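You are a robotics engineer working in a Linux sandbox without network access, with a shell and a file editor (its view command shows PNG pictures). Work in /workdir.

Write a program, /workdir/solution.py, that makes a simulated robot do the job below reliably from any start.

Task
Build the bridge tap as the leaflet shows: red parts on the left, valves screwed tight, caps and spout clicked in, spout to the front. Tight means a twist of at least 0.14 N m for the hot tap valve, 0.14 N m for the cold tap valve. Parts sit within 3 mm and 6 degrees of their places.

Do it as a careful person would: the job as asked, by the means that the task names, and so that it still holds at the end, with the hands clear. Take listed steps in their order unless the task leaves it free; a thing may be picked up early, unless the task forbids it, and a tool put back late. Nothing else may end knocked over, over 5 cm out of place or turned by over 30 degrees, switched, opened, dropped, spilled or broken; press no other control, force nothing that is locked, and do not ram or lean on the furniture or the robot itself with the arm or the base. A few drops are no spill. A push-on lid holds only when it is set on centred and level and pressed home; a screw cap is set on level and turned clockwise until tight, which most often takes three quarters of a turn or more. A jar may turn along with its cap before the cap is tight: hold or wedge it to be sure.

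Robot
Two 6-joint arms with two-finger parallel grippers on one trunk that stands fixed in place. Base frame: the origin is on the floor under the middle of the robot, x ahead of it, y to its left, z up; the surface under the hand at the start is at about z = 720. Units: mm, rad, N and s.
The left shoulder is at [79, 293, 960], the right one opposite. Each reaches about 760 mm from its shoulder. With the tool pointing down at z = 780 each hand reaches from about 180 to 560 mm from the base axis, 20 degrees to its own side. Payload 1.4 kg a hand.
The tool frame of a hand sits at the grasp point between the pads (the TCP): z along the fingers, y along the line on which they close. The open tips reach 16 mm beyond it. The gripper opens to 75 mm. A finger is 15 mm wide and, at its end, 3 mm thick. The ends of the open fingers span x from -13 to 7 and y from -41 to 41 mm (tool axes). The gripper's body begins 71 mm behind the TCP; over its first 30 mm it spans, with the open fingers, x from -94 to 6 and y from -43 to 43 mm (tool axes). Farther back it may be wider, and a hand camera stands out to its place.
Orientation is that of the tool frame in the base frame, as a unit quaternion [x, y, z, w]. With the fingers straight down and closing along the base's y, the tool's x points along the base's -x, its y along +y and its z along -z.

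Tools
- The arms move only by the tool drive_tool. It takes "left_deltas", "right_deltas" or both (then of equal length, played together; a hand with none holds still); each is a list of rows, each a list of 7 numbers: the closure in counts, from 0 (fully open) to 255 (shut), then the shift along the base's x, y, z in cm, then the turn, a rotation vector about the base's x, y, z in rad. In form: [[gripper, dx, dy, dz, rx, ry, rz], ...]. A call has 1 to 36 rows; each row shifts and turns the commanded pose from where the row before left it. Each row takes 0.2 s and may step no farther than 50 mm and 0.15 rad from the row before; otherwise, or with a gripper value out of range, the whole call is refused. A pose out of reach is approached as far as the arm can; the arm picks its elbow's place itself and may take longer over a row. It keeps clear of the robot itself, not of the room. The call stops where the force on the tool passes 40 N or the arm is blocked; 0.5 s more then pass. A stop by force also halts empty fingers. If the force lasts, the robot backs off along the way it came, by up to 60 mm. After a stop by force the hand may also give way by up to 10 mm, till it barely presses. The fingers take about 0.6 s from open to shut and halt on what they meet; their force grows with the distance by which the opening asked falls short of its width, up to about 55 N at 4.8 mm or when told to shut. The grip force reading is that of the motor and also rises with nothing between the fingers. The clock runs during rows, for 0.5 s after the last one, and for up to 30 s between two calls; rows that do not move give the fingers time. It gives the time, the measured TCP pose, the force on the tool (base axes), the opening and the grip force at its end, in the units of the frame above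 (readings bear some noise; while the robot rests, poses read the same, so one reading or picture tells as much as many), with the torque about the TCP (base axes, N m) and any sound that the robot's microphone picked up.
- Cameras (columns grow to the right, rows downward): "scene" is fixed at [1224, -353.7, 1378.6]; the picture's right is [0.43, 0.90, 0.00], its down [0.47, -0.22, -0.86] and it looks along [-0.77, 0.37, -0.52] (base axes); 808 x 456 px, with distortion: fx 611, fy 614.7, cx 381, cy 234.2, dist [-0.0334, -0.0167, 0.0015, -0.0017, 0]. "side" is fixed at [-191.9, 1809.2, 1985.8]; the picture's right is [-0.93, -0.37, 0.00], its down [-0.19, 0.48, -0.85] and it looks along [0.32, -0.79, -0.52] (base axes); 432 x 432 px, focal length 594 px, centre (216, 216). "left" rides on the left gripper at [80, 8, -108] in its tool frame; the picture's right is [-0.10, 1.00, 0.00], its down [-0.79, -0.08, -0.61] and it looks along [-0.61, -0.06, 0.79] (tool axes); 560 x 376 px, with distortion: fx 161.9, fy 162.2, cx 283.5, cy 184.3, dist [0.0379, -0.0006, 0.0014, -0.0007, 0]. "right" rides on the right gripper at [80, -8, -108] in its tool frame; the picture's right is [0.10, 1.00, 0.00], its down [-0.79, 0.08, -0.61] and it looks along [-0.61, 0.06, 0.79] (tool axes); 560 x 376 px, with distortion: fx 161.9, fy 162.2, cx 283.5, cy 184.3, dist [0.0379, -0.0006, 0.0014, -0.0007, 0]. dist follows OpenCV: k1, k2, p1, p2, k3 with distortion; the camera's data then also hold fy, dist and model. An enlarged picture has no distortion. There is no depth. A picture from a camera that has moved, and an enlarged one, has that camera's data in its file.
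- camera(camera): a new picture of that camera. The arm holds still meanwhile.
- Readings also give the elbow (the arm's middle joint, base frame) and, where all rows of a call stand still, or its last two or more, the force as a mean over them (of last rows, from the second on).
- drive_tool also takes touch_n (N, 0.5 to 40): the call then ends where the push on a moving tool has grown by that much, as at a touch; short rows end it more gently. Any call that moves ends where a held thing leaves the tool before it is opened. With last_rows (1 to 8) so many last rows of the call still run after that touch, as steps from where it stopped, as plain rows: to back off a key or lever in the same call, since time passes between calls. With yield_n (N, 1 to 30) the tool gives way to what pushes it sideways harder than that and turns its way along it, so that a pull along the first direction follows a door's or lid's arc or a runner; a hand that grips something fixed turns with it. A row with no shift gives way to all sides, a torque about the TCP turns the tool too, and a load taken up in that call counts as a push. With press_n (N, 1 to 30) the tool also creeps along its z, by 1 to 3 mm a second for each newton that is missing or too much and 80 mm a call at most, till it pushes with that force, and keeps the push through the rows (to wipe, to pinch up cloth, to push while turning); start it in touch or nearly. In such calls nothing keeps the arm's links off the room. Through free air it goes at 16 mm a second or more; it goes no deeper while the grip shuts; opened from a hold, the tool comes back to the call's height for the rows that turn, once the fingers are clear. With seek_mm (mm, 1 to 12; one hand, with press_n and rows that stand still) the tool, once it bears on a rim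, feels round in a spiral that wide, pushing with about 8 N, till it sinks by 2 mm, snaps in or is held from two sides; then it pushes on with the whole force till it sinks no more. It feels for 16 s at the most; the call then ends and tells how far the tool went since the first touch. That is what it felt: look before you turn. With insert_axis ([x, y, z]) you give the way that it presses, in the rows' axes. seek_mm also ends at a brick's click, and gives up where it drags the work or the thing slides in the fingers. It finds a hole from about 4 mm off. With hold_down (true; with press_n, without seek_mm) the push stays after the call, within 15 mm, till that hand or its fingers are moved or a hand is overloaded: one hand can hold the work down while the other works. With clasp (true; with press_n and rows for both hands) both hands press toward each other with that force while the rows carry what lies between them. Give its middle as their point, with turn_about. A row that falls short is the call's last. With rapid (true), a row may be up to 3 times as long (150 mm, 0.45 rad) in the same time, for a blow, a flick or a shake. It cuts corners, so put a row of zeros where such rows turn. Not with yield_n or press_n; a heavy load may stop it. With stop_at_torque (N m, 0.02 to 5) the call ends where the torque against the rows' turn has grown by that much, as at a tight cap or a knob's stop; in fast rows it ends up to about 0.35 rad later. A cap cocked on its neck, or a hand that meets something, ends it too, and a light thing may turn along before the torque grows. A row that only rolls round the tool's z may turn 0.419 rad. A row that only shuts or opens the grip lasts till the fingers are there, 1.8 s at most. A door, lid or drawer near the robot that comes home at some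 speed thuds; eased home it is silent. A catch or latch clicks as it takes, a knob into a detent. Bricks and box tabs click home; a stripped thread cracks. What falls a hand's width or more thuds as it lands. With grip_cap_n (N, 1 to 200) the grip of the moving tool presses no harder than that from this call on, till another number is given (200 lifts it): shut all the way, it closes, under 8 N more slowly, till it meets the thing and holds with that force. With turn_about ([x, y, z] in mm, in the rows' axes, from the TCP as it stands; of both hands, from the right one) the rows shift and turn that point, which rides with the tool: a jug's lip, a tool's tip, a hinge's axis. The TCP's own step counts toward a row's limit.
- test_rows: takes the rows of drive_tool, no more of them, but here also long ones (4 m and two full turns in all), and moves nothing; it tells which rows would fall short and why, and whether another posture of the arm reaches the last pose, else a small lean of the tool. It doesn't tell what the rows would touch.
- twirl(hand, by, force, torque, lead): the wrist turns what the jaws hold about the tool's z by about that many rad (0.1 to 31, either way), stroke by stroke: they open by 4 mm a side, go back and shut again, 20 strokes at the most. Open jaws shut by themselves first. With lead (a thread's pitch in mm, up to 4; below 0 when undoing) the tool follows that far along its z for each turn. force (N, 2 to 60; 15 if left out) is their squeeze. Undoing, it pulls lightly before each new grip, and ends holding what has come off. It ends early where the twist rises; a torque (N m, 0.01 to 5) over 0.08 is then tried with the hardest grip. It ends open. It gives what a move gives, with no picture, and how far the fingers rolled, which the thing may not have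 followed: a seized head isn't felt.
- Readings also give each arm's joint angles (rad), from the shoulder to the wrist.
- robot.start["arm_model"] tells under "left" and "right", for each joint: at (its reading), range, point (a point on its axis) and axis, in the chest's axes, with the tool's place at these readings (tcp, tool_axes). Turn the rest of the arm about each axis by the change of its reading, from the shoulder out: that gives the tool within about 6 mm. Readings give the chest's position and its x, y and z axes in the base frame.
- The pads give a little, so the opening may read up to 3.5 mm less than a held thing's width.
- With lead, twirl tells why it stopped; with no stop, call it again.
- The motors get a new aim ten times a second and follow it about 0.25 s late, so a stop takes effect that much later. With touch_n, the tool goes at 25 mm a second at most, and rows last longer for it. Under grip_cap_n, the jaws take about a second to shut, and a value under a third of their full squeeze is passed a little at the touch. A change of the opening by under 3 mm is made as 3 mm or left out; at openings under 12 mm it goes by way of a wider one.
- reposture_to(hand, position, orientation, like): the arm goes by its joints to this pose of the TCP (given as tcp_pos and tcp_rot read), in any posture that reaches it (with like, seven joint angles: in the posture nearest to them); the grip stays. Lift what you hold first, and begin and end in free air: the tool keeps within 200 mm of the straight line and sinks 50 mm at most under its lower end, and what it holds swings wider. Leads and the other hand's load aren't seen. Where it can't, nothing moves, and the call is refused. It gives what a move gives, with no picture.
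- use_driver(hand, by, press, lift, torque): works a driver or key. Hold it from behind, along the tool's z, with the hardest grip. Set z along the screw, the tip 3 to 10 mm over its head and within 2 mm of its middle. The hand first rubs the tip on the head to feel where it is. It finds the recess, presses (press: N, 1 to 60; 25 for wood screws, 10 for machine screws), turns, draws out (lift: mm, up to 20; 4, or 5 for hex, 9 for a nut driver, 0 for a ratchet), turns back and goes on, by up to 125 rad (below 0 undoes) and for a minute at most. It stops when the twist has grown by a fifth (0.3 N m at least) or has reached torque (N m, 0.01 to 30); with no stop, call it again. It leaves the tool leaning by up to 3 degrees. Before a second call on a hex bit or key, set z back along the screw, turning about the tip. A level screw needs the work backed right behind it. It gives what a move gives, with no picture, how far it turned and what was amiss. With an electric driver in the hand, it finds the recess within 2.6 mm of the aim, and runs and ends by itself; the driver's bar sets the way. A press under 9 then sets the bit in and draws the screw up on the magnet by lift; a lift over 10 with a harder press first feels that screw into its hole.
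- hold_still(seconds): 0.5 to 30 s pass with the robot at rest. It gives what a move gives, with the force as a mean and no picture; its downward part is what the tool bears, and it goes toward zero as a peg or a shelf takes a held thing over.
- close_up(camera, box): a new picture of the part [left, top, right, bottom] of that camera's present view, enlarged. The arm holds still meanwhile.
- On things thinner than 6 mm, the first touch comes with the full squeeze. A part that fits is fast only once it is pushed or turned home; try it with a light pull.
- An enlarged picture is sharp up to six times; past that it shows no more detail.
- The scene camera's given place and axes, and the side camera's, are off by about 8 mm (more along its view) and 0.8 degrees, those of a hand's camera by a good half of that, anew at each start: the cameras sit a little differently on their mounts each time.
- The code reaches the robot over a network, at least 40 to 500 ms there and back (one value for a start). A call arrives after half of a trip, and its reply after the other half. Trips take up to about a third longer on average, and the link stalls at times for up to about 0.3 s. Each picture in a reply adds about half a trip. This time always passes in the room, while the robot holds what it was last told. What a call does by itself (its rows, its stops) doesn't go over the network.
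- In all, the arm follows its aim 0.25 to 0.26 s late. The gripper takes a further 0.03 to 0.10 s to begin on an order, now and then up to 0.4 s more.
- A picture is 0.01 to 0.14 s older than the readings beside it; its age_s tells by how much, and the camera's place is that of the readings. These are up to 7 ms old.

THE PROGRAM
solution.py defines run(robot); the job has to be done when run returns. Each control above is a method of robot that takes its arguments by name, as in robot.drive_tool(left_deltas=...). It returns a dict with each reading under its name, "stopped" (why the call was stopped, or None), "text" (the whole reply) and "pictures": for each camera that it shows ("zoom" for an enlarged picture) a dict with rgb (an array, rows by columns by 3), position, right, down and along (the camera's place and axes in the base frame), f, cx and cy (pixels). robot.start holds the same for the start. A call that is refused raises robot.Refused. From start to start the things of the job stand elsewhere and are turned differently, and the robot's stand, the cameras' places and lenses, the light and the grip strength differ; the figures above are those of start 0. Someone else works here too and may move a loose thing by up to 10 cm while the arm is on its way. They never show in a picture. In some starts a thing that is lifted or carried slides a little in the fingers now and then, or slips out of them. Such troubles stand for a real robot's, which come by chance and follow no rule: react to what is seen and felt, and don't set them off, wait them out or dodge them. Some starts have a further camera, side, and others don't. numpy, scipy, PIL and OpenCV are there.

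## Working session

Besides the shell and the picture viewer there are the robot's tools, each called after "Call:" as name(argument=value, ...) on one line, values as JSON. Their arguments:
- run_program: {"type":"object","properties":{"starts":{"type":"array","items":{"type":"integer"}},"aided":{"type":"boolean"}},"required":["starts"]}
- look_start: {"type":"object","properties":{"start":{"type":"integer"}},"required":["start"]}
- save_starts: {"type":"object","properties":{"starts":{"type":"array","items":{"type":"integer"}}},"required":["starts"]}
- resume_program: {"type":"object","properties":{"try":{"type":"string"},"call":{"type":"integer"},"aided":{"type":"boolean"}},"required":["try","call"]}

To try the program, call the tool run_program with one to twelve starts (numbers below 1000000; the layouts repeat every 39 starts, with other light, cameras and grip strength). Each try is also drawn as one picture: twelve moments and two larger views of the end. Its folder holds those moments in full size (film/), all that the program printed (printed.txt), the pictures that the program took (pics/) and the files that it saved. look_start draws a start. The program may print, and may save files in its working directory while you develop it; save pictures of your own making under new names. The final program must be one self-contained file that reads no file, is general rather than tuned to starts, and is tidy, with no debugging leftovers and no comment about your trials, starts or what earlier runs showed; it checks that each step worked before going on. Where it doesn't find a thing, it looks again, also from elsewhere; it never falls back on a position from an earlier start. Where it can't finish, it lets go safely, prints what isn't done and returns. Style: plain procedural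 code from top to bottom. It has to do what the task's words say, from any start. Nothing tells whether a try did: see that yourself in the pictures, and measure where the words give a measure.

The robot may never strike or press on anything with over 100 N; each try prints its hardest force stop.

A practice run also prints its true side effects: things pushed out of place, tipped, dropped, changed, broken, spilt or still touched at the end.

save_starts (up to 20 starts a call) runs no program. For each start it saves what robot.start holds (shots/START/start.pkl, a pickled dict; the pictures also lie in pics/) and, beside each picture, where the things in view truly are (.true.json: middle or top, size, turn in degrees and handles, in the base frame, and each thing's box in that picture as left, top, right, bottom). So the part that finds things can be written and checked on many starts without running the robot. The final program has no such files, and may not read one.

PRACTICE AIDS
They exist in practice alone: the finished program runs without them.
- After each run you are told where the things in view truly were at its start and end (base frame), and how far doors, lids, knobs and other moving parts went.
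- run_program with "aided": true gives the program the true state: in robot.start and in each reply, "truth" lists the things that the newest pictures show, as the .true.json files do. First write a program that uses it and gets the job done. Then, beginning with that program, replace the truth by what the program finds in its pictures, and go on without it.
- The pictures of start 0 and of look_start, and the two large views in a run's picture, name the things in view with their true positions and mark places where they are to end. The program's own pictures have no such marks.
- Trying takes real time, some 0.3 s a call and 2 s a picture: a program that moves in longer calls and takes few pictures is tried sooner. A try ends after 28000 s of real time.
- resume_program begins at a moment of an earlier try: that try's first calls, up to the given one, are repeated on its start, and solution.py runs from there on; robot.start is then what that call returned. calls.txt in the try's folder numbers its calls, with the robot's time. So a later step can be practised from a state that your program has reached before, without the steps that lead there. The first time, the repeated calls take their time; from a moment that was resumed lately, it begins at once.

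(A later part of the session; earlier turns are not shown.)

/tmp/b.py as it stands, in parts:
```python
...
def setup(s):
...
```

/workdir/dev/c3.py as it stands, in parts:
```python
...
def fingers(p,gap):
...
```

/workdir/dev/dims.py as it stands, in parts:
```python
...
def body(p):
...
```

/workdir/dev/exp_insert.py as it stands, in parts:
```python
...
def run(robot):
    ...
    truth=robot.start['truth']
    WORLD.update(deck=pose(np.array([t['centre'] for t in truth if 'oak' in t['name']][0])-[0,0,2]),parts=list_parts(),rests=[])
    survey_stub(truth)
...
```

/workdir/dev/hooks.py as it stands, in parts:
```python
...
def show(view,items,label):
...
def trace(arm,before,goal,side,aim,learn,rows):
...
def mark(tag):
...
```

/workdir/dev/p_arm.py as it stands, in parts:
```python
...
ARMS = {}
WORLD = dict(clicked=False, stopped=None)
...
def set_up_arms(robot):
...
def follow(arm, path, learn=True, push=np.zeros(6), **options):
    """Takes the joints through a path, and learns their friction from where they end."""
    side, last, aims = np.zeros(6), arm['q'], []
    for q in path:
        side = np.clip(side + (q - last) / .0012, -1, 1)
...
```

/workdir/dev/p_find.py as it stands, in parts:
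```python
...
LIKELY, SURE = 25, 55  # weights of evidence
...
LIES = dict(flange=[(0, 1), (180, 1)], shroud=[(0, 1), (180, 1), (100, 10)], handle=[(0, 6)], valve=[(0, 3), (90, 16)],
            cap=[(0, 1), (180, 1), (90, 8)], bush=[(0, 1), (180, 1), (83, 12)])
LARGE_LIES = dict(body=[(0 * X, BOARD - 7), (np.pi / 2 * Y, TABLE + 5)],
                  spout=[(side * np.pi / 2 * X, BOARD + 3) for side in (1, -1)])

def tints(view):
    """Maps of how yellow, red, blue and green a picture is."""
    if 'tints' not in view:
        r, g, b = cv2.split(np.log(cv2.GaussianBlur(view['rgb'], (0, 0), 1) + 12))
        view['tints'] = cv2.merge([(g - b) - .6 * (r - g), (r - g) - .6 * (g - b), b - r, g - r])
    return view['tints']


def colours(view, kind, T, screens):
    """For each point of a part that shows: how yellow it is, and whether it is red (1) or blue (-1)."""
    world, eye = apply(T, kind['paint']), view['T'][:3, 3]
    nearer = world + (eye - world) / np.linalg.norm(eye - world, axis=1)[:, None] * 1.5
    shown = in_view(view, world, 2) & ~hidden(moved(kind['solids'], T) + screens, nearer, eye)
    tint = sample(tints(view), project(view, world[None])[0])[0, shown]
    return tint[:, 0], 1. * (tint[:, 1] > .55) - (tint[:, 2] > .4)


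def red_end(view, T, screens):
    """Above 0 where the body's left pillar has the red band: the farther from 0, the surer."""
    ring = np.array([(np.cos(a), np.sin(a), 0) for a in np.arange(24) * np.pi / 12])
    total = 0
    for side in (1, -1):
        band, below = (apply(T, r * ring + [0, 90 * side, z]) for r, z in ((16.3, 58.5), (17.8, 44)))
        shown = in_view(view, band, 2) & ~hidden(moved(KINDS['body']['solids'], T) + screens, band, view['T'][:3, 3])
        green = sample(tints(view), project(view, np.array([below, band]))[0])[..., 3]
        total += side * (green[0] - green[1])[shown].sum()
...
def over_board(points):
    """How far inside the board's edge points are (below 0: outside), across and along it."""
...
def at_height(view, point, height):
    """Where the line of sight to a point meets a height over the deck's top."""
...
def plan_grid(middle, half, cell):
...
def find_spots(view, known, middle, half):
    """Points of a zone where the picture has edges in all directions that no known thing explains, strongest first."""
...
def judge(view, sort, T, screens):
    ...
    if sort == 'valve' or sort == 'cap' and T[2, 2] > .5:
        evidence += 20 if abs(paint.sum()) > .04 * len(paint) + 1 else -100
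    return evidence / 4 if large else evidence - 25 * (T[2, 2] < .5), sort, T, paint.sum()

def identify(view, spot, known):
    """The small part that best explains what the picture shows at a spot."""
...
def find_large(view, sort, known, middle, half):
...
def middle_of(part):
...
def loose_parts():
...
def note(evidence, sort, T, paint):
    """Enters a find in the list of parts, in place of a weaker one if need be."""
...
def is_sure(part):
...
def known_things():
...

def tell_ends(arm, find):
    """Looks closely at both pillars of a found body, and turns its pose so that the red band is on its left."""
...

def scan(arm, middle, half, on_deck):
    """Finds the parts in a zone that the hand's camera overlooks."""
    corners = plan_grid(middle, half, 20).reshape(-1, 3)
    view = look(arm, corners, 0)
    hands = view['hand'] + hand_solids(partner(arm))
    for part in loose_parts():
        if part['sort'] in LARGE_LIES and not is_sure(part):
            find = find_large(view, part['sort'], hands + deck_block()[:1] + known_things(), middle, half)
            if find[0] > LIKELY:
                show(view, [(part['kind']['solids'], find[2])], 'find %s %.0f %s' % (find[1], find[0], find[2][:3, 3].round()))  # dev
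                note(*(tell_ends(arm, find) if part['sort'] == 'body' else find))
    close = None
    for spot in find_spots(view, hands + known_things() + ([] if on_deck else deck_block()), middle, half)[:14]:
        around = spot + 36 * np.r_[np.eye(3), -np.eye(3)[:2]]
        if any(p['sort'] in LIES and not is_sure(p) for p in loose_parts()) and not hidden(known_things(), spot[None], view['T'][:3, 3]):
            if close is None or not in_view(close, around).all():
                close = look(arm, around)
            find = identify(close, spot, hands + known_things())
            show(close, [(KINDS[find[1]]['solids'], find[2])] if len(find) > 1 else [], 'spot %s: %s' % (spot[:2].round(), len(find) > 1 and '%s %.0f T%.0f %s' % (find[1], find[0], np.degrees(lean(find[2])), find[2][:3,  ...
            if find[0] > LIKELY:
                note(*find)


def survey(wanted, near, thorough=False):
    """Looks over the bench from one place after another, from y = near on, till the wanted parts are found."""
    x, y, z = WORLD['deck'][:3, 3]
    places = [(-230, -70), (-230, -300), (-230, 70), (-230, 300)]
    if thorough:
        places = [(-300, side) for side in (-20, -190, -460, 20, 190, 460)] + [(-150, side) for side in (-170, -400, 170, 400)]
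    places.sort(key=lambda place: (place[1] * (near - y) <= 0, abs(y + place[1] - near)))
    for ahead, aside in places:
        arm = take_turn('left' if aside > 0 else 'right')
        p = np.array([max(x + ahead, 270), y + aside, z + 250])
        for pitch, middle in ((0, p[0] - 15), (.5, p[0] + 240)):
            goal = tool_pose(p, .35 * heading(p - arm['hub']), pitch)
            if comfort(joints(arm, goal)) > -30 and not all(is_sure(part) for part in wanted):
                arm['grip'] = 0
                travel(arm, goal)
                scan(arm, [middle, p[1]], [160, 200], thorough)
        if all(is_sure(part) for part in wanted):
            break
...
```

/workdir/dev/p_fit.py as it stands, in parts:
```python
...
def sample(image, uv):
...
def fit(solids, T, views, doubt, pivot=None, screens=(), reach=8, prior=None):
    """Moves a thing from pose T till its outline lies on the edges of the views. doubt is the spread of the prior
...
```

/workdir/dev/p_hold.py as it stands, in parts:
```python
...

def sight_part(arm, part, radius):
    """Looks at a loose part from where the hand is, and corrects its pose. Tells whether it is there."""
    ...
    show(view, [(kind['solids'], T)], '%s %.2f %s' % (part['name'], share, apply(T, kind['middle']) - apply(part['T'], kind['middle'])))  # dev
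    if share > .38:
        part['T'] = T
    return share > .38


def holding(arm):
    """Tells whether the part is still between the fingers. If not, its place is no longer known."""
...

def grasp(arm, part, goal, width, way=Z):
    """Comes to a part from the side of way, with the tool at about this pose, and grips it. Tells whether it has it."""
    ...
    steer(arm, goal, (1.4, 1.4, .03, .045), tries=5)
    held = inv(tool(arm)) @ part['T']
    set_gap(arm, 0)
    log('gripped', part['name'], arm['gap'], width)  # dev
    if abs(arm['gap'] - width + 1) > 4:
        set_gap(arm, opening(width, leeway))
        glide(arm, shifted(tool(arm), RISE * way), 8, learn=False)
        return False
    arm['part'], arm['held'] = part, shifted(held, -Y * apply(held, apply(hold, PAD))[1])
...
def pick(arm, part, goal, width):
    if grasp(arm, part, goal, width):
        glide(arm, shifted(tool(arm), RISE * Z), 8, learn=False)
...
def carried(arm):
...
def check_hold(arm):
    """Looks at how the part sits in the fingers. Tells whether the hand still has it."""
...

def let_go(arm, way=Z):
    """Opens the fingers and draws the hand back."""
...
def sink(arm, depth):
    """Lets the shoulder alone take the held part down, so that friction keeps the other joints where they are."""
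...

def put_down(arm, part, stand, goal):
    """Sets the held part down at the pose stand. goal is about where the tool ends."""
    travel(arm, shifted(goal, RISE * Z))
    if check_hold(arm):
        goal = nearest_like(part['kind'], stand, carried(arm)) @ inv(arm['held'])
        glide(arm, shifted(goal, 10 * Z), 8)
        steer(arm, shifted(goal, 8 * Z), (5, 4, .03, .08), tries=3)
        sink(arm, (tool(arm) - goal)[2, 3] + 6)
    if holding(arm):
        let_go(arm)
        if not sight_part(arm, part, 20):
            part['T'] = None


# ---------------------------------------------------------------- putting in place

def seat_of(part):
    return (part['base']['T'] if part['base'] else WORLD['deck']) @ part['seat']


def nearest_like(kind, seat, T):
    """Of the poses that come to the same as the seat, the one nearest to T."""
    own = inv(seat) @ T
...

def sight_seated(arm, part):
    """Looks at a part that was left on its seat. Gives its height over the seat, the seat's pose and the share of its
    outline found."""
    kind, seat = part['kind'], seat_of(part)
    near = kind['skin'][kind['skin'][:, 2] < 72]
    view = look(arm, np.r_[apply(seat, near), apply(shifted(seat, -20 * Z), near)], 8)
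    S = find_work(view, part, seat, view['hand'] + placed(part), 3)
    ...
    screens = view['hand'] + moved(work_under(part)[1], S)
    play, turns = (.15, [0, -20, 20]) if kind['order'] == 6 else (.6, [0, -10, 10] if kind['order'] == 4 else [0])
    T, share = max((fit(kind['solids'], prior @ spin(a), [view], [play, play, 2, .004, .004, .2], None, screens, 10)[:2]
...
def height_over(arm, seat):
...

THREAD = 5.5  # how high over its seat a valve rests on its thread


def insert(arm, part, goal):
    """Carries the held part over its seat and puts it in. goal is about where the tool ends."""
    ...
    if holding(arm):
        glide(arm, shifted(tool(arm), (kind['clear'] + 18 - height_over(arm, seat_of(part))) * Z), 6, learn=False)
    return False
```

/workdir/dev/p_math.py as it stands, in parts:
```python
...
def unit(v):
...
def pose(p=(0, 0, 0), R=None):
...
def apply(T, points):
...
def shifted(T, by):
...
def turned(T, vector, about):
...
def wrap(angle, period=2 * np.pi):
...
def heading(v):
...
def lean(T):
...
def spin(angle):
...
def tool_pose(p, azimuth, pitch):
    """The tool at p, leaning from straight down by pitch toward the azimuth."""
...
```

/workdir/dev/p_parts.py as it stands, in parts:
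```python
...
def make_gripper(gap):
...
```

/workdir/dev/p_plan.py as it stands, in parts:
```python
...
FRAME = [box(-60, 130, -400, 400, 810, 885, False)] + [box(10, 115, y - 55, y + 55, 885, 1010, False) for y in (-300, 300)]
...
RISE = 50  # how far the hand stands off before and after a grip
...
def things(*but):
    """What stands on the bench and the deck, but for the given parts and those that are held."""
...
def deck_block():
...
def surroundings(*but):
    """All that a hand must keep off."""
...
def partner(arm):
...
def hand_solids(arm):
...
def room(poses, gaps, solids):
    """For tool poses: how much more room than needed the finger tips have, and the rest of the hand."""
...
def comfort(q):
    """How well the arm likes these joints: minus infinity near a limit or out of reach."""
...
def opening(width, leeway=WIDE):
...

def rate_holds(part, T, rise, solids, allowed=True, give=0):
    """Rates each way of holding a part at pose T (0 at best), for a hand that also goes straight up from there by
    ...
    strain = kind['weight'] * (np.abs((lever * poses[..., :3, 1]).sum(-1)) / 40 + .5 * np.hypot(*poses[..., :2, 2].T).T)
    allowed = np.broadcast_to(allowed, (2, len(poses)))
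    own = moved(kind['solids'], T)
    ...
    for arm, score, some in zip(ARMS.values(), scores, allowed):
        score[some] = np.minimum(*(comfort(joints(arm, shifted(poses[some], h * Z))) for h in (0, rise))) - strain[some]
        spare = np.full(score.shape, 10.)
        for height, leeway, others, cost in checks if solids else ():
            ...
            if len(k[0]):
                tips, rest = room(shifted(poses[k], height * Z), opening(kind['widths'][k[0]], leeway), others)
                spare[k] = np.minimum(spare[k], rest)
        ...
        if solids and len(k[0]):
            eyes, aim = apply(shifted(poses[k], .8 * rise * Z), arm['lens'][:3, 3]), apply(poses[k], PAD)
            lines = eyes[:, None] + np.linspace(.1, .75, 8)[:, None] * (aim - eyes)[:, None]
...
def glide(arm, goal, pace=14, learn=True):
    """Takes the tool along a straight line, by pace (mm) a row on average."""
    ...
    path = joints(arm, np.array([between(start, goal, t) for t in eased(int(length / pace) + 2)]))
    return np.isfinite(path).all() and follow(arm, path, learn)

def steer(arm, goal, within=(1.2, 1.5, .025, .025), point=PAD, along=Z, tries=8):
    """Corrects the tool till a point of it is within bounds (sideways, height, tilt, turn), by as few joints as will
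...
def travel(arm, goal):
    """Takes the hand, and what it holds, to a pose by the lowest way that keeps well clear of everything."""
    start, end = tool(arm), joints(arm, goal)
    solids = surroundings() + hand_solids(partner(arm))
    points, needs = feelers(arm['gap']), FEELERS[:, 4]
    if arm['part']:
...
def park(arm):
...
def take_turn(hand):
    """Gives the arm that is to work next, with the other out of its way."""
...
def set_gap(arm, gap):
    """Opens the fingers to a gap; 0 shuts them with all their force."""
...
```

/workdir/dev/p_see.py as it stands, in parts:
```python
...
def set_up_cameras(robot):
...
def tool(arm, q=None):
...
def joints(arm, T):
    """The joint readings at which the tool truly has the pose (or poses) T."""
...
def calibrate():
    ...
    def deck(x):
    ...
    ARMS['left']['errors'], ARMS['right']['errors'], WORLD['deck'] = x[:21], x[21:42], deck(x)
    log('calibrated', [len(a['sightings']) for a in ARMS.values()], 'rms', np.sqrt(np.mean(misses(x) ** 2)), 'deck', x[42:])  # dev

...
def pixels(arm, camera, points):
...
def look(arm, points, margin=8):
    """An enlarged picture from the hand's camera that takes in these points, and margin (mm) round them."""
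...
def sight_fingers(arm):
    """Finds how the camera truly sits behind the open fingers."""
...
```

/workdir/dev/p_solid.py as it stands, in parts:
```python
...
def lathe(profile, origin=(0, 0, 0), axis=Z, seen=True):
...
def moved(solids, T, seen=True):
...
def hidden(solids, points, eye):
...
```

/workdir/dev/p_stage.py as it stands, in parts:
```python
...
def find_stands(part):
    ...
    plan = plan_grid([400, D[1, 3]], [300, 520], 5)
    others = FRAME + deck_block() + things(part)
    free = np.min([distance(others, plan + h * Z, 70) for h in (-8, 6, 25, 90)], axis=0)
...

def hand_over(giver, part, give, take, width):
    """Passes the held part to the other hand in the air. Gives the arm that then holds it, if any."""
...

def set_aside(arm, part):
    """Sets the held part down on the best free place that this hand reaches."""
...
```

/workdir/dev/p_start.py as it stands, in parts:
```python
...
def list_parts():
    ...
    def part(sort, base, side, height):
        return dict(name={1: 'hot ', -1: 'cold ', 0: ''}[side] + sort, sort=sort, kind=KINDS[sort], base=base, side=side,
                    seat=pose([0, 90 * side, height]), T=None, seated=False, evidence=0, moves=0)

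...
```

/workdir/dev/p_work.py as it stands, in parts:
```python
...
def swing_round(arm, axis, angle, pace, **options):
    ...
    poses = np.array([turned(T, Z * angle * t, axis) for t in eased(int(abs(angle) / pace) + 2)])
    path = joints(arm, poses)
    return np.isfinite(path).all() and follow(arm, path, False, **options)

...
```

```bash
cd /workdir; W=140 ./lg.sh 030_start8 756 809 "XX" | sed 's/np.int64//g'; W=120 ./lg.sh 030_start8 636 660 " seat |travel"
```

```text
[756 1625] #290 seated 0.55 0.68 [ 0.1 -0. 0.2] yaw -32.7
[756 1625] MARK spout cpu 162
[756 1625] PLAN spout -13.10 left None 248 ((0), (140)) -4.23 -8.87
[756 1625] travel right [ 270. -470. 985.17] rows 23 spare 5.00
[757 1632] travel left [663.7 323.25 811.39] rows 19 spare 5.00
[759 1639] #291 spout 0.62 [-6.4 -1.08 2. ]
[760 1641] steer 0 [-0.71 0.09 -0.67 0.01 -0.05 -0.01]
[761 1641] #292 spout 0.59 [-0.29 -0.2 -0.17]
[767 1653] steer 5 [ -2.41 -0.89 -13.55 -0.25 -0.07 -0.22]
[768 1654] gripped spout 0.00 19.40
[770 1658] MARK spout cpu 163
[770 1658] PLAN spout -10.34 left None 248 ((0), (116)) -4.29 -6.05
[770 1658] travel left [657.1 320.84 812.62] rows 4 spare 5.59
[772 1662] #293 spout 0.62 [4.34 3.12 0.36]
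[776 1669] steer 3 [ 0.1 0.58 0.72 -0.21 -0.08 -0.27]
[777 1669] #294 spout 0.57 [-0.15 -0.94 0.21]
[780 1675] steer 2 [-0.21 0.31 0.18 -0.33 0.18 -0.3 ]
[781 1676] gripped spout 19.20 19.40
[782 1679] travel left [550.62 22.14 959.35] rows 37 spare 2.00
[785 1688] #295 seat 0.37 [0.7 0.5 1.4] held 0.45 [76.3 0.5 17.6] at [-0.4 0.7 39.6]
[785 1688] line up 0 off [-2.63 1.55] 16.07 tilt [0.54 0.91 0.7 ]
[785 1688] steer 0 [ 0.73 -0.57 0. 0.32 0.53 0.2 ]
[788 1694] steer 2 [ 0.79 0.3 0.13 0.23 -0.07 0.16]
[789 1694] #296 seat 0.39 [ 0.4 0.5 -0.1] held 0.46 [76.2 0.5 17.6] at [ 0.2 -1.1 30.6]
[789 1694] line up 1 off [-0.86 -0.73] 7.12 tilt [ 0.63 -0.04 0.26]
[792 1700] steer 3 [-1.21 -1.39 0.11 0.27 0.19 0.02]
[793 1700] #297 seat 0.39 [ 0.2 0.7 -0. ] held 0.48 [76.2 0.5 17.8] at [ 1.6 -0.6 30.6]
[793 1700] line up 2 off [ 0.5 -0.21] 7.10 tilt [0.57 0.29 0.03]
[793 1700] MARK lined spout cpu 166
[795 1702] #298 seat 0.36 [ 0. -0.5 -1.5] held 0.44 [76.2 0.5 17.8] at [-1.3 0.9 14.9]
[798 1706] #299 seat 0.39 [ 0.6 -1.1 -0.4] held 0.58 [76.8 0.3 17.3] at [-1.5 2.2 0.5]
[798 1706] press 1.55 10 0.00
[800 1710] #300 seat 0.39 [ 0.3 -0.5 1.2] held 0.59 [73.9 -0. 22.9] at [ 1.2 -3.2 2.6]
[800 1710] press 3.60 16 0.00
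[802 1714] #301 seat 0.39 [-0.2 -0.5 0.1] held 0.59 [73.8 -0.1 23.1] at [ 1.4 -3.5 2.7]
[802 1714] press 3.72 22 0.00
[803 1719] REPLY ['heard: snap'] []
[804 1719] #302 seat 0.41 [-0.5 -0.6 0.1] held 0.56 [74.4 -0.1 21.9] at [ 0.9 -2. 1.1]
[808 1724] #303 seated 0.38 0.60 [ 0.3 -0.1 0. ] yaw 0.1
[808 1724] MARK end cpu 168
[808 1724] travel left [270. 470. 985.17] rows 19 spare 3.59
[636 1424] steer 0 [ 0.39 -0.77 -0.13 0.17 0.01 -0. ]
[637 1424] line up 1 off [-0. -1.6] 6.45 tilt [-0.04 0.7 0. ]
[638 1426] steer 1 [-0.98 0.04 -0.13 -0. 0.42 -0.12]
[639 1426] line up 2 off [ 1.25 -0.99] 6.12 tilt [ 0.29 0.8 -0. ]
[641 1430] steer 2 [-0.64 0.31 0.21 0.13 0.35 -0.04]
[642 1430] line up 3 off [ 0.87 -0.28] 5.12 tilt [-0.41 0.18 0. ]
[645 1435] steer 3 [-1.77 -0.55 0.3 -0.15 -0.03 -0.11]
[646 1435] line up 4 off [1.54 0.28] 4.94 tilt [ 0.84 0.36 -0.01]
[649 1440] steer 3 [-1.84 -1.07 0.37 0.23 0.38 0.18]
[650 1440] line up 5 off [-0.76 0.36] 5.38 tilt [-0.05 0.32 -0. ]
[653 1445] steer 3 [-0.96 0.15 0. 0.19 0.37 -0.03]
[654 1445] line up 6 off [ 0.93 -0.29] 5.93 tilt [-0.18 0.71 0. ]
[655 1447] steer 1 [-0.55 -0.69 0.1 -0.09 0.33 -0.06]
[656 1447] line up 7 off [ 1.15 -0.2 ] 5.21 tilt [-0.08 0.53 0. ]
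[659 1452] steer 3 [ 0.26 -0.22 0.41 0.11 0.01 -0.11]
[660 1452] line up 8 off [-0.22 0.21] 4.86 tilt [ 1.12 -0.26 -0.01]
[660 1452] MARK lined hot cap cpu 154
```

```bash
cd /workdir; cat > /tmp/tr.py <<'E'
import sys,pickle,numpy as np
np.set_printoptions(precision=3,suppress=True,linewidth=200)
f=open('/workdir/runs/%s/trace.pkl'%sys.argv[1],'rb');a,b=int(sys.argv[2]),int(sys.argv[3])
while True:
    try: d=pickle.load(f)
    except EOFError: break
    if a<=d['call']<=b: print(d['call'],d['hand'][0],d['rows'],'q',d['q'],'miss',((d['goal']-d['q'])*1000).round().astype(int),'F',np.round(d['force'][:3]).astype(int))
E
python3 /tmp/tr.py 030_start8 758 780; V=runs/030_start8/v; python3 mont.py /tmp/m.png 3 scale=0.9 $V/292.jpg $V/294.jpg $V/300.jpg $V/215.jpg $V/217.jpg $V/218.jpg
```

```text
758 l 19 q [-0.06   1.015 -0.478 -1.1    0.057 -1.506] miss [  2  -9  24 -23  -8  -7] F [-1  1  0]
760 l 3 q [-0.06   1.028 -0.412 -1.18   0.049 -1.508] miss [  0  -4  20 -18   0  -1] F [2 1 0]
762 l 6 q [-0.059  1.043 -0.405 -1.207  0.052 -1.51 ] miss [  0  25  27 -48  -7   1] F [-3  0  6]
763 l 2 q [-0.06   1.046 -0.411 -1.201  0.054 -1.496] miss [  1  34   7 -25  -8  -8] F [-10   0   4]
764 l 2 q [-0.061  1.051 -0.423 -1.189  0.056 -1.496] miss [  1  32  12 -30  -7  -4] F [-11   1   4]
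765 l 3 q [-0.06   1.051 -0.424 -1.189  0.054 -1.501] miss [  0  26  25 -44  -6  -2] F [-6 -1  7]
766 l 3 q [-0.061  1.051 -0.423 -1.191  0.056 -1.499] miss [  1  26  24 -42  -8  -5] F [-7  0  8]
767 l 3 q [-0.06   1.051 -0.422 -1.192  0.057 -1.503] miss [  0  26  24 -41  -9  -1] F [-4 -1  6]
770 l 8 q [-0.061  0.985 -0.488 -1.039  0.059 -1.501] miss [  0 -14  10 -12   0   0] F [2 0 0]
771 l 4 q [-0.1    1.031 -0.463 -1.102  0.197 -1.47 ] miss [ -2 -17   7  -8   1  -1] F [-1  0 -1]
773 l 4 q [-0.098  1.082 -0.463 -1.17   0.173 -1.517] miss [  3 -15  13  -9   5   0] F [6 0 0]
774 l 1 q [-0.098  1.082 -0.463 -1.156  0.187 -1.508] miss [  0  -8   0 -12   1  -2] F [0 0 0]
775 l 1 q [-0.1    1.081 -0.463 -1.168  0.192 -1.508] miss [ 1 -8  0  0 -3 -1] F [-2  1  0]
776 l 1 q [-0.101  1.079 -0.462 -1.174  0.192 -1.504] miss [ 2 -5  0  5  0 -3] F [0 0 0]
778 l 5 q [-0.098  1.116 -0.44  -1.238  0.174 -1.513] miss [ 3 -7  3  0 -1 -3] F [ 2  0 -1]
779 l 1 q [-0.1    1.116 -0.44  -1.238  0.185 -1.504] miss [ 2  0  0 -5  0 -7] F [-5  1  0]
780 l 1 q [-0.101  1.116 -0.44  -1.244  0.192 -1.504] miss [ 1  0  1  0 -1 -3] F [-3  0  1]
```

View /tmp/m.png

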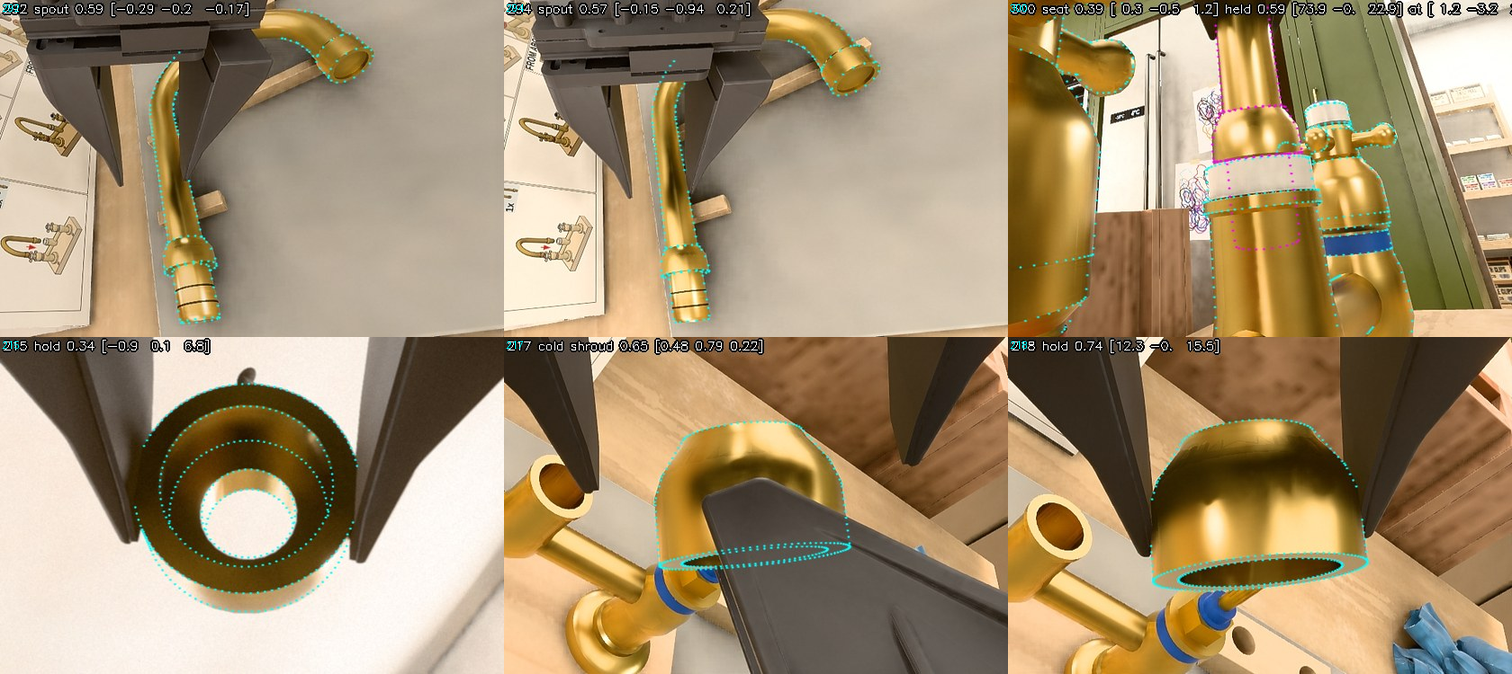

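```bash
cd /workdir; python3 - <<'E'
p='dev/p_plan.py';s=open(p).read()
s=s.replace('''def rate_holds(''','''def way_off(T):
    """The way in which an open hand at pose (or poses) T leaves a part: upward, but in the plane of the fingers."""
    way = Z - T[..., :3, 1] * T[..., 2:3, 1]
    return way / (np.linalg.norm(way, axis=-1, keepdims=True) + 1e-9)


def backed(T, by):
    T = T.copy()
    T[..., :3, 3] += by * way_off(T)
    return T


def rate_holds(''')
s=s.replace('''    allowed = np.broadcast_to(allowed''','''    for failed in part['failures']:
        strain += 25 * np.maximum(0, (poses * failed)[..., :3, :3].sum((-1, -2)) - 2.7)
    allowed = np.broadcast_to(allowed''')
s=s.replace("        score[some] = np.minimum(*(comfort(joints(arm, shifted(poses[some], h * Z))) for h in (0, rise))) - strain[some]\n",
"        stations = poses[some], shifted(poses[some], rise * Z), backed(poses[some], rise)\n        score[some] = np.min([comfort(joints(arm, S)) for S in stations], axis=0) - strain[some]\n")
s=s.replace("room(shifted(poses[k], height * Z), opening","room(backed(poses[k], height), opening")
s=s.replace("apply(shifted(poses[k], .8 * rise * Z), arm['lens'][:3, 3])","apply(backed(poses[k], .8 * rise), arm['lens'][:3, 3])")
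open(p,'w').write(s)

p='dev/p_hold.py';s=open(p).read()
s=s.replace('''def sight_part(arm, part, radius):''','''def tints(view):
    """Maps of how yellow, red, blue and green a picture is."""
    if 'tints' not in view:
        r, g, b = cv2.split(np.log(cv2.GaussianBlur(view['rgb'], (0, 0), 1) + 12))
        view['tints'] = cv2.merge([(g - b) - .6 * (r - g), (r - g) - .6 * (g - b), b - r, g - r])
    return view['tints']


def colours(view, kind, T, screens):
    """For each point of a part that shows: how yellow it is, and whether it is red (1) or blue (-1)."""
    world, eye = apply(T, kind['paint']), view['T'][:3, 3]
    nearer = world + (eye - world) / np.linalg.norm(eye - world, axis=1)[:, None] * 1.5
    shown = in_view(view, world, 2) & ~hidden(moved(kind['solids'], T) + screens, nearer, eye)
    tint = sample(tints(view), project(view, world[None])[0])[0, shown]
    return tint[:, 0], 1. * (tint[:, 1] > .55) - (tint[:, 2] > .4)


def wrong_colour(view, part, T, screens):
    """Whether what is taken for a valve or a cap has the colour of the other one."""
    paint = colours(view, part['kind'], T, screens)[1]
    log('paint', part['name'], paint.sum(), len(paint))  # dev
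    return part['sort'] in ('valve', 'cap') and -part['side'] * paint.sum() > .04 * len(paint) + 2


def sight_part(arm, part, radius):''')
s=s.replace('''    if share > .38:
        part['T'] = T
    return share > .38
''','''    found = share > .38 and not wrong_colour(view, part, T, screens)
    if found:
        part['T'] = T
    return found
''')
s=s.replace('''def grasp(arm, part, goal, width, way=Z):''','''def grasp(arm, part, goal, width, way):''')
s=s.replace('''    held = inv(tool(arm)) @ part['T']
    set_gap(arm, 0)
    log('gripped', part['name'], arm['gap'], width)  # dev
    if abs(arm['gap'] - width + 1) > 4:
''','''    held = inv(tool(arm)) @ part['T']
    if np.linalg.norm(apply(tool(arm), PAD) - apply(goal, PAD)) < 5:
        set_gap(arm, 0)
    log('gripped', part['name'], arm['gap'], width)  # dev
    if abs(arm['gap'] - width + 1) > 4:
        part['failures'].append(goal)
''')
s=s.replace("    if grasp(arm, part, goal, width):","    if grasp(arm, part, goal, width, way_off(goal)):")
s=s.replace("def let_go(arm, way=Z):","def let_go(arm, way):").replace("        let_go(arm)\n","        let_go(arm, way_off(tool(arm)))\n")
a=s.index("def put_down");b=s.index("# ---------------------------------------------------------------- putting in place")
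s=s[:a]+'''def put_down(arm, part, stand, goal):
    """Sets the held part down at the pose stand, unless something is in the way there. goal is about where the tool
    ends."""
    travel(arm, shifted(goal, RISE * Z))
    if check_hold(arm):
        goal = nearest_like(part['kind'], stand, carried(arm)) @ inv(arm['held'])
        glide(arm, shifted(goal, 10 * Z), 8)
        steer(arm, shifted(goal, 8 * Z), (5, 4, .03, .08), tries=3)
        sink(arm, min((tool(arm) - goal)[2, 3], 14) + 8)
        log('put down, over by', (tool(arm) - goal)[2, 3])  # dev
        if (tool(arm) - goal)[2, 3] > 9 and len(WORLD['blocked']) < 4:
            WORLD['blocked'] += moved([lathe([(0, -20, 0), (35, -20, 0), (35, 10, 0), (0, 10, 0)], seen=False)],
                                      pose(apply(stand, part['kind']['middle'])))
            glide(arm, shifted(goal, RISE * Z), 8, learn=False)
            return
    if holding(arm):
        let_go(arm, way_off(tool(arm)))
        if not sight_part(arm, part, 20):
            part['T'] = None


'''+s[b:]
s=s.replace('''        glide(arm, shifted(tool(arm), (kind['clear'] + 18 - height_over(arm, seat_of(part))) * Z), 6, learn=False)
    return False''','''        glide(arm, shifted(tool(arm), (kind['clear'] + 18 - height_over(arm, seat_of(part))) * Z), 6, learn=False)
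        part['failures'].append(goal)
    return False''')
open(p,'w').write(s)

p='dev/p_stage.py';s=open(p).read()
s=s.replace("others = FRAME + deck_block() + things(part)","others = FRAME + deck_block() + things(part) + WORLD['blocked']")
open(p,'w').write(s)

p='dev/p_find.py';s=open(p).read()
a=s.index("def tints(view)");b=s.index("def red_end")
s=s[:a]+s[b:]
s=s.replace("        evidence += 20 if abs(paint.sum())","        evidence += 30 if abs(paint.sum())")
s=s.replace("    return evidence / 4 if large else","    if sort != 'valve' and not large and over_board(at_height(view, apply(T, kind['middle']), BOARD))[0] < -5 < (T - WORLD['deck'])[0, 3]:\n        evidence -= 100\n    return evidence / 3 if large else")
a=s.index("def scan(")
s=s[:a]+'''def scan(arm, middle, half, on_deck):
    """Finds the parts in a zone that the hand's camera overlooks."""
    view = look(arm, plan_grid(middle, half, 20).reshape(-1, 3), 10)
    hands = view['hand'] + hand_solids(partner(arm))
    show(view, [(known_things(), np.eye(4))], 'scan %s' % np.round(middle))  # dev
    for part in loose_parts():
        if part['sort'] in LARGE_LIES and not is_sure(part):
            find = find_large(view, part['sort'], hands + deck_block()[:1] + known_things(), middle, half)
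            if find[0] > LIKELY:
                show(view, [(part['kind']['solids'], find[2])], 'find %s %.0f %s' % (find[1], find[0], find[2][:3, 3].round()))  # dev
                note(*(tell_ends(arm, find) if part['sort'] == 'body' else find))
    close = None
    for spot in find_spots(view, hands + known_things() + ([] if on_deck else deck_block()), middle, half)[:14]:
        around = spot + 36 * np.r_[np.eye(3), -np.eye(3)[:2]]
        wanted = any(p['sort'] in LIES and not is_sure(p) for p in loose_parts())
        if wanted and not hidden(known_things(), spot[None], view['T'][:3, 3]):
            if close is None or not in_view(close, around).all():
                close = look(arm, around)
            find = identify(close, spot, hands + known_things())
            show(close, [(KINDS[find[1]]['solids'], find[2])] if len(find) > 1 else [], 'spot %s: %s' % (spot[:2].round(), len(find) > 1 and '%s %.0f T%.0f %s' % (find[1], find[0], np.degrees(lean(find[2])), find[2][:3, 3].round())))  # dev
            if find[0] > LIKELY:
                note(*find)


def overlook(arm, middle, half, aside):
    """The tool pose, about aside (mm) from the middle of a zone, from which most of the zone shows, and from nearest."""
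    points, gripper = plan_grid(middle, half, 40).reshape(-1, 3) + [20, 20, 10], make_gripper(75)
    places = np.array(list(itertools.product(np.arange(-360, 41, 30), (-50, 0, 50), (200, 250))))
    poses = np.array([tool_pose(p, share * heading(p - arm['hub']), pitch) for share in (.3, .8) for pitch in np.arange(5) * .17
                      for p in places + [middle[0], middle[1] + aside, WORLD['deck'][2, 3]] if p[0] > 230])
    scores = comfort(joints(arm, poses))
    for k in np.flatnonzero(scores > -15):
        own = apply(inv(poses[k]), points)
        shown = (np.abs(pixels(arm, arm['lens'], own) / arm['size'] - .5) < .48).all(1)
        shown &= ~hidden(gripper, own, arm['lens'][:3, 3])
        scores[k] += 100 + 100 * shown.mean() - np.linalg.norm(own - arm['lens'][:3, 3], axis=1).mean() / 12
    log('overlook', arm['hand'], middle, poses[scores.argmax()][:3, 3], scores.max())  # dev
    return poses[scores.argmax()] if scores.max() > 0 else None


def survey(wanted, near, thorough=False):
    """Looks over the bench zone by zone, from y = near on, till the wanted parts are surely found."""
    x, y, _ = WORLD['deck'][:3, 3]
    zones = [(ahead, side, (150, 160), 0) for side in (-370, -120, 120, 370) for ahead in (-240, 0)]
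    if thorough:
        zones = [(ahead, side, (120, 160), aside) for side in (-400, -130, 130, 400) for aside in (-110, 110)
                 for ahead in (-340, -150, 30)]
    zones.sort(key=lambda zone: (zone[1] * (near - y) <= 0, abs(y + zone[1] - near)))
    for ahead, side, half, aside in zones:
        if not all(is_sure(part) for part in wanted):
            hand, middle = 'left' if side > 0 else 'right', [x + ahead, y + side]
            goal = overlook(ARMS[hand], middle, half, aside)
            if goal is not None:
                arm = take_turn(hand)
                arm['grip'] = 0
                travel(arm, goal)
                scan(arm, middle, half, thorough)
    log('SURVEY', *['%s%s' % (p['name'], '?' if p['T'] is None else '%d:%d,%d,%d,T%d' % (p['evidence'], *middle_of(p), np.degrees(lean(p['T'])))) for p in loose_parts()])  # dev
    return all(is_sure(part) for part in wanted)
'''
open(p,'w').write(s)

p='dev/p_start.py';s=open(p).read()
s=s.replace("evidence=0, moves=0)","evidence=0, moves=0, failures=[])")
open(p,'w').write(s)
E
cat > /tmp/e.py <<'E'
import sys;sys.path.insert(0,'/tmp')
from b import *
import p_find
for s in (3,18,14):
    setup(s);x,y,_=WORLD['deck'][:3,3];t=time.time()
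    for side in (-370,-120,120,370):
        for ahead in (-240,0):
            T=overlook(ARMS['left' if side>0 else 'right'],[x+ahead,y+side],(150,160),0)
    print(time.time()-t)
E
python3 /tmp/e.py | cut -c1-150 | sed 's/np.float64//g'
```

```text
[0 0] overlook right [(320.0), (-360.0)] [ 260. -360.  968.] 167.44
[0 0] overlook right [(560.0), (-360.0)] [ 470. -360.  968.] 168.40
[0 0] overlook right [(320.0), (-110.0)] [ 260. -110.  968.] 165.00
[0 0] overlook right [(560.0), (-110.0)] [ 440. -110.  968.] 166.98
[0 0] overlook left [(320.0), (130.0)] [260. 180. 968.] 165.57
[0 0] overlook left [(560.0), (130.0)] [440. 130. 968.] 167.29
[0 0] overlook left [(320.0), (380.0)] [260. 380. 968.] 167.69
[0 0] overlook left [(560.0), (380.0)] [470. 380. 968.] 168.71
0.6506590843200684
[0 0] overlook right [(420.0), (-410.0)] [ 330. -460.  968.] 168.12
[0 0] overlook right [(660.0), (-410.0)] [ 540. -410.  968.] 167.60
[0 0] overlook right [(420.0), (-160.0)] [ 300. -160.  968.] 166.93
[0 0] overlook right [(660.0), (-160.0)] [ 510. -160.  968.] 165.98
[0 0] overlook left [(420.0), (80.0)] [300.  80. 968.] 166.92
[0 0] overlook left [(660.0), (80.0)] [510.  80. 968.] 166.00
[0 0] overlook left [(420.0), (330.0)] [330. 330. 968.] 168.42
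[0 0] overlook left [(660.0), (330.0)] [540. 330. 968.] 167.68
0.7939400672912598
[0 0] overlook right [(320.0), (-260.0)] [ 260. -310.  968.] 167.10
[0 0] overlook right [(560.0), (-260.0)] [ 470. -310.  968.] 168.08
[0 0] overlook right [(320.0), (-10.0)] [260. -60. 968.] 166.81
[0 0] overlook right [(560.0), (-10.0)] [410. -60. 968.] 165.35
[0 0] overlook left [(320.0), (230.0)] [260. 230. 968.] 165.96
[0 0] overlook left [(560.0), (230.0)] [440. 230. 968.] 167.08
[0 0] overlook left [(320.0), (480.0)] [290. 530. 968.] 166.51
[0 0] overlook left [(560.0), (480.0)] [470. 530. 968.] 168.15
0.6059572696685791
```

```bash
cd /workdir; python3 - <<'E'
p='dev/p_find.py';s=open(p).read()
a=s.index("def overlook(");b=s.index("def survey(")
s=s[:a]+'''def overlook(arm, points, over):
    """The tool pose, near the point over or short of it, from which most of the points show, and from nearest."""
    gripper = make_gripper(75)
    places = over + np.array(list(itertools.product(np.arange(-360, 41, 30), (-50, 0, 50), (0, 50))))
    poses = np.array([tool_pose(p, share * heading(p - arm['hub']), pitch) for share in (.3, .8)
                      for pitch in np.arange(7) * .17 for p in places if p[0] > 230])
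    scores = comfort(joints(arm, poses))
    usable = np.flatnonzero(scores > -15)
    for k in usable[np.minimum(*room(poses[usable], np.full(len(usable), 75), surroundings())) > 12]:
        own = apply(inv(poses[k]), points)
        shown = (np.abs(pixels(arm, arm['lens'], own) / arm['size'] - .5) < .48).all(1)
        shown &= ~hidden(gripper, own, arm['lens'][:3, 3])
        scores[k] += 100 + 100 * shown.mean() - np.linalg.norm(own - arm['lens'][:3, 3], axis=1).mean() / 12
    log('overlook', arm['hand'], over, poses[scores.argmax()][:3, 3], np.arccos(-poses[scores.argmax()][2, 2]), scores.max())  # dev
    return poses[scores.argmax()] if scores.max() > 0 else None


'''+s[b:]
s=s.replace("    x, y, _ = WORLD['deck'][:3, 3]\n    zones","    x, y, z = WORLD['deck'][:3, 3]\n    zones")
s=s.replace("goal = overlook(ARMS[hand], middle, half, aside)","goal = overlook(ARMS[hand], plan_grid(middle, half, 40).reshape(-1, 3) + 20, [x + ahead, y + side + aside, z + 200])")
open(p,'w').write(s)

p='dev/p_hold.py';s=open(p).read()
s=s.replace('''def sight_seated(arm, part):
    """Looks at a part that was left on its seat. Gives its height over the seat, the seat's pose and the share of its
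    outline found."""
    kind, seat = part['kind'], seat_of(part)
    near = kind['skin'][kind['skin'][:, 2] < 72]
''','''def sight_seated(arm, part, up_to=72):
    """Looks at a part that was left on its seat, up to a height on it. Gives its height over the seat, the seat's pose
    and the share of its outline found."""
    kind, seat = part['kind'], seat_of(part)
    near = kind['skin'][kind['skin'][:, 2] < up_to]
''')
s=s.replace("(.6, [0, -10, 10] if kind['order'] == 4 else [0])","(.6, [0, -8, 8, -16, 16] if part['sort'] in SQUARE else [0])")
s=s.replace("def seat_of(part):","SQUARE = ('handle', 'spout')  # the parts that can turn on their seats, but must stand square\nTHREAD = 5.5  # how high over its seat a valve rests on its thread\n\n\ndef seat_of(part):")
s=s.replace("THREAD = 5.5  # how high over its seat a valve rests on its thread\n\n\ndef insert","def insert")
open(p,'w').write(s)

p='dev/p_arm.py';s=open(p).read()
s=s.replace('''    side, last, aims = np.zeros(6), arm['q'], []
''','''    if not np.isfinite(path).all():
        return False
    side, last, aims = np.zeros(6), arm['q'], []
''')
open(p,'w').write(s)
p='dev/p_plan.py';s=open(p).read()
s=s.replace("    return np.isfinite(path).all() and follow(arm, path, learn)","    return follow(arm, path, learn)")
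s=s.replace('''    solids = surroundings() + hand_solids(partner(arm))
''','''    if not np.isfinite(end).all():
        return False
    solids = surroundings() + hand_solids(partner(arm))
''')
open(p,'w').write(s)
p='dev/p_work.py';s=open(p).read()
s=s.replace("""    path = joints(arm, poses)
    return np.isfinite(path).all() and follow(arm, path, False, **options)""","""    return follow(arm, joints(arm, poses), False, **options)""")
open(p,'w').write(s)

p='dev/p_stage.py';s=open(p).read()
a=s.index("def set_aside")
s=s[:a]+'''def set_aside(arm):
    """Sets what the hand holds down on the best free place that it reaches."""
    while holding(arm):
        part = arm['part']
        stands, turns = [stand['T'] for stand in find_stands(part)], part['kind']['turns']
        goals = np.array([T @ turn @ inv(arm['held']) for T in stands for turn in turns])
        scores = np.minimum(*(comfort(joints(arm, shifted(goals, h * Z))) for h in (0, RISE)))
        tips, rest = room(goals, np.full(len(goals), opening(arm['width'])), surroundings(part))
        k = (np.maximum(scores, -99) + 3 * np.minimum(np.minimum(tips + 4, rest), 5)).argmax()
        put_down(arm, part, stands[k // len(turns)], goals[k])
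'''
open(p,'w').write(s)
E
cat > dev/p_main.py <<'E'
from p_start import *

# ---------------------------------------------------------------- the job

def way_out(part, T):
    """The way in which a hand at pose T leaves a seated part."""
    return unit(.3 * Z - T[:3, 2]) if part['sort'] == 'spout' else Z


def leave_seated(arm, part):
    """Lets go of a part that is in its seat, and looks whether it stays there."""
    rest = THREAD * (part['sort'] == 'valve')
    let_go(arm, way_out(part, tool(arm)))
    part['T'] = nearest_like(part['kind'], seat_of(part), part['T']) @ pose(rest * Z)
    height, seat, share = sight_seated(arm, part)
    part['seated'] = share > .25 and abs(height - rest) < 2.6
    if part['seated'] and not rest:
        part['T'] = nearest_like(part['kind'], seat_of(part), part['T'])
    if part['seated'] and part['sort'] == 'body' and red_ends(arm, seat)[0] < -4:
        part.update(T=seat_of(part) @ spin(np.pi), seated=False)


def install(part):
    """Brings a part to its seat, by as many stages and tries as it takes. Tells whether it is there."""
    last = WORLD['deck'][1, 3]
    for attempt in range(12):
        mark(part['name'])  # dev
        if not is_sure(part) and not survey([part], last) and not survey([part], last, True) and part['T'] is None:
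            break
        plan, last = plan_move(part), middle_of(part)[1]
        if plan['goal'] is None:
            part['failures'] = []
            for other in loose_parts():
                other['T'] = None
            survey(loose_parts(), last)
            continue
        arm = take_turn(plan['arm']['hand'])
        hold = inv(part['T']) @ plan['grip']
        if pick(arm, part, plan['grip'], plan['width']) and (not plan['meeting'] or hand_over(arm, hold, *plan['meeting'])):
            arm, last = partner(arm) if plan['meeting'] else arm, plan['goal'][1, 3]
            if plan['stand']:
                part['moves'] += 1
                put_down(arm, part, plan['stand']['T'], plan['goal'])
            elif insert(arm, part, plan['goal']):
                leave_seated(arm, part)
        set_aside(arm)
        if part['seated']:
            break
    return part['seated']


def twist_of(part):
    return wrap(heading((inv(seat_of(part)) @ part['T'])[:3, 0]), 2 * np.pi / part['kind']['order'])


def turn_square(part):
    """Takes hold of a seated part and turns it back square to the deck."""
    T, twist, axis = part['T'], twist_of(part), seat_of(part)[:3, 3]
    scores, poses = rate_seat(part, surroundings(part))
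    h, k = np.unravel_index(scores.argmax(), scores.shape)
    if np.isfinite(scores[h, k]):
        arm, goal = take_turn(list(ARMS)[h]), turned(poses[h, k], Z * twist, axis)
        if grasp(arm, part, goal, part['kind']['widths'][k], way_out(part, goal)):
            arm['load'] = None
            swing_round(arm, apply(carried(arm), np.zeros(3)), -twist, .02, stop_at_torque=.3)
            let_go(arm, way_out(part, tool(arm)))
            T = T @ spin(-twist)
    part['T'] = T


def square_up(parts):
    """Looks at these parts from a distance, and turns those that are not square. Gives those that stay so."""
    for attempt in range(5):
        for part in list(parts):
            side = part['side'] or (-1) ** attempt
            hand, seat = 'left' if side > 0 else 'right', seat_of(part)
            goal = overlook(ARMS[hand], apply(seat, part['kind']['skin'][::5]), seat[:3, 3] + [0, 80 * side, 130])
            if goal is not None:
                arm = take_turn(hand)
                arm['grip'] = 0
                travel(arm, goal)
                if sight_seated(arm, part, 300)[2] > .25:
                    if abs(twist_of(part)) < .055 + .01 * attempt:
                        parts = [p for p in parts if p is not part]
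                    elif attempt < 4:
                        turn_square(part)
    return parts


def assemble():
    """Fits the parts in the leaflet's order. Gives what is not done."""
    for part in WORLD['parts']:
        if not part['seated'] and not install(part):
            return 'the %s and the parts after it are not fitted' % part['name']
        if part['sort'] == 'valve' and not part.get('tight'):
            mark('screw ' + part['name'])  # dev
            part['tight'] = screw(part) or screw(part)
            if not part['tight']:
                return 'the %s is not tight, and the parts after it are not fitted' % part['name']
    mark('end')  # dev
    askew = square_up([part for part in WORLD['parts'] if part['sort'] in SQUARE])
    return ', '.join('the %s is not square to the deck' % part['name'] for part in askew)


def build():
    """Does the job. Gives what is not done."""
    for arm in ARMS.values():
        park(arm)
        sight_fingers(arm)
    if not find_deck() or not all(learn_arm(take_turn(hand)) for hand in ARMS):
        return 'the deck was not found, so nothing is fitted'
    mark('calibrated')  # dev
    survey(WORLD['parts'], WORLD['deck'][1, 3] - 1)
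    return assemble()


def run(robot):
    set_up_arms(robot)
    set_up_cameras(robot)
    WORLD.update(deck=pose([600, 0, 720 - TABLE]), parts=list_parts(), rests=[], blocked=[])
    left_to_do = build()
    for arm in ARMS.values():
        park(arm)
    print('Not done: ' + left_to_do if left_to_do else 'The tap is built.')
E
python3 - <<'E'
p='/workdir/dev/p_find.py';s=open(p).read()
a=s.index("def tell_ends");b=s.index("def scan(")
s=s[:a]+'''def red_ends(arm, T):
    """Looks closely at both pillars of the body. Gives how surely the red one is on its left, and its bettered pose."""
    kind = KINDS['body']
    views = [look(arm, apply(T, [(0, y, 0), (0, y, 70)]), 20) for y in (-90, 90)]
    T = fit(kind['solids'], T, views, [3, 3, 3, .03, .03, .03], kind['middle'], views[0]['hand'], 10)[0]
    red = sum(red_end(view, T, view['hand']) for view in views)
    [show(view, [(kind['solids'], T)], 'ends %.1f' % red) for view in views]  # dev
    return red, T


'''+s[b:]
s=s.replace('''                note(*(tell_ends(arm, find) if part['sort'] == 'body' else find))
''','''                if part['sort'] == 'body':
                    red, T = red_ends(arm, find[2])
                    find = min(find[0], LIKELY + 15 * abs(red)), 'body', T @ spin(np.pi * (red < 0)), 0
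                note(*find)
''')
open(p,'w').write(s)
p='/workdir/dev/p_stage.py';s=open(p).read()
a=s.index("def hand_over");b=s.index("def set_aside")
s=s[:a]+'''def hand_over(giver, hold, give, take, width):
    """Passes the held part to the other hand in the air. Tells whether that one has it. hold, give, take: the
    giver's planned pose on the part, and the planned poses of both tools."""
    taker, part = partner(giver), giver['part']
    travel(giver, give)
    for attempt in range(3):
        if check_hold(giver):
            part['T'] = carried(giver)
            goal = part['T'] @ hold @ inv(give) @ take
            if grasp(taker, part, goal, width, -goal[:3, 2]):
                let_go(giver, -tool(giver)[:3, 2])
                park(giver)
                return check_hold(taker)
    park(taker)
    return False


'''+s[b:]
open(p,'w').write(s)
E
sed -i "s/rests=\[\])/rests=[],blocked=[])/" /tmp/b.py
cat > /tmp/e.py <<'E'
import sys;sys.path.insert(0,'/tmp')
from b import *
for s in (3,18,14):
    setup(s);t=time.time()
    for p in WORLD['parts']: p.update(T=seat_of(p),seated=True)
    for part in WORLD['parts']:
        if part['sort'] in SQUARE:
          for side in ([part['side']] if part['side'] else [1,-1]):
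            hand, seat = 'left' if side > 0 else 'right', seat_of(part)
            goal = overlook(ARMS[hand], apply(seat, part['kind']['skin'][::5]), seat[:3, 3] + [0, 80 * side, 130])
          sc,po=rate_seat(part,surroundings(part));print(part['name'],sc.max())
    print(time.time()-t)
E
python3 /tmp/e.py | cut -c1-150 | sed 's/np.float64//g'; python3 /tmp/b.py 8 18
```

```text
[0 0] overlook left [ 560.  180. 1004.] [ 530.  130. 1004.] 1.02 183.09
hot handle -0.8761954135905272
[0 0] overlook right [ 560. -160. 1004.] [ 560. -110. 1004.] 0.85 183.43
cold handle -0.8042021475692671
[0 0] overlook left [560.   90.  973.5] [ 500.   140.  1023.5] 0.68 180.10
[0 0] overlook right [560.  -70.  973.5] [ 500.  -120.  1023.5] 0.68 179.86
spout -6.013189314470599
0.9860219955444336
[0 0] overlook left [ 660.  130. 1004.] [ 630.   80. 1004.] 1.02 182.84
hot handle -3.8689660458970723
[0 0] overlook right [ 660. -210. 1004.] [ 630. -160. 1004.] 1.02 183.02
cold handle -2.7341235248256974
[0 0] overlook left [660.   40.  973.5] [ 600.    90.  1023.5] 1.02 179.58
[0 0] overlook right [ 660.  -120.   973.5] [ 600.  -170.  1023.5] 0.85 179.90
spout -6.109618842598733
0.94443678855896
[0 0] overlook left [ 560.  280. 1004.] [ 530.  230. 1004.] 1.02 183.11
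hot handle -1.3538037197620305
[0 0] overlook right [ 560.  -60. 1004.] [ 560.  -10. 1004.] 0.85 183.30
cold handle -0.6105220439165935
[0 0] overlook left [560.  190.  973.5] [ 500.   240.  1023.5] 0.51 180.01
[0 0] overlook right [560.   30.  973.5] [ 530.   -20.  1023.5] 0.85 179.80
spout -5.046540004096528
0.9261629581451416
8 fl:L-0 fl:R-0 bo:R-7 va:R-1 va:R-1 sh:L-1 sh:Rx-10 ha:L-2 ha:R-1 ca:L-0 ca:R-0 bu:L-0 sp:L-11 9s
18 fl:L-1 fl:R-0 bo:L-7 va:R-3 va:R-1 sh:L-0 sh:R-0 ha:R-14>L-8 ha:R-10>R-4 ca:R-9>L-3 ca:R-0 bu:R-0 sp:L-38>L-22 8s
```

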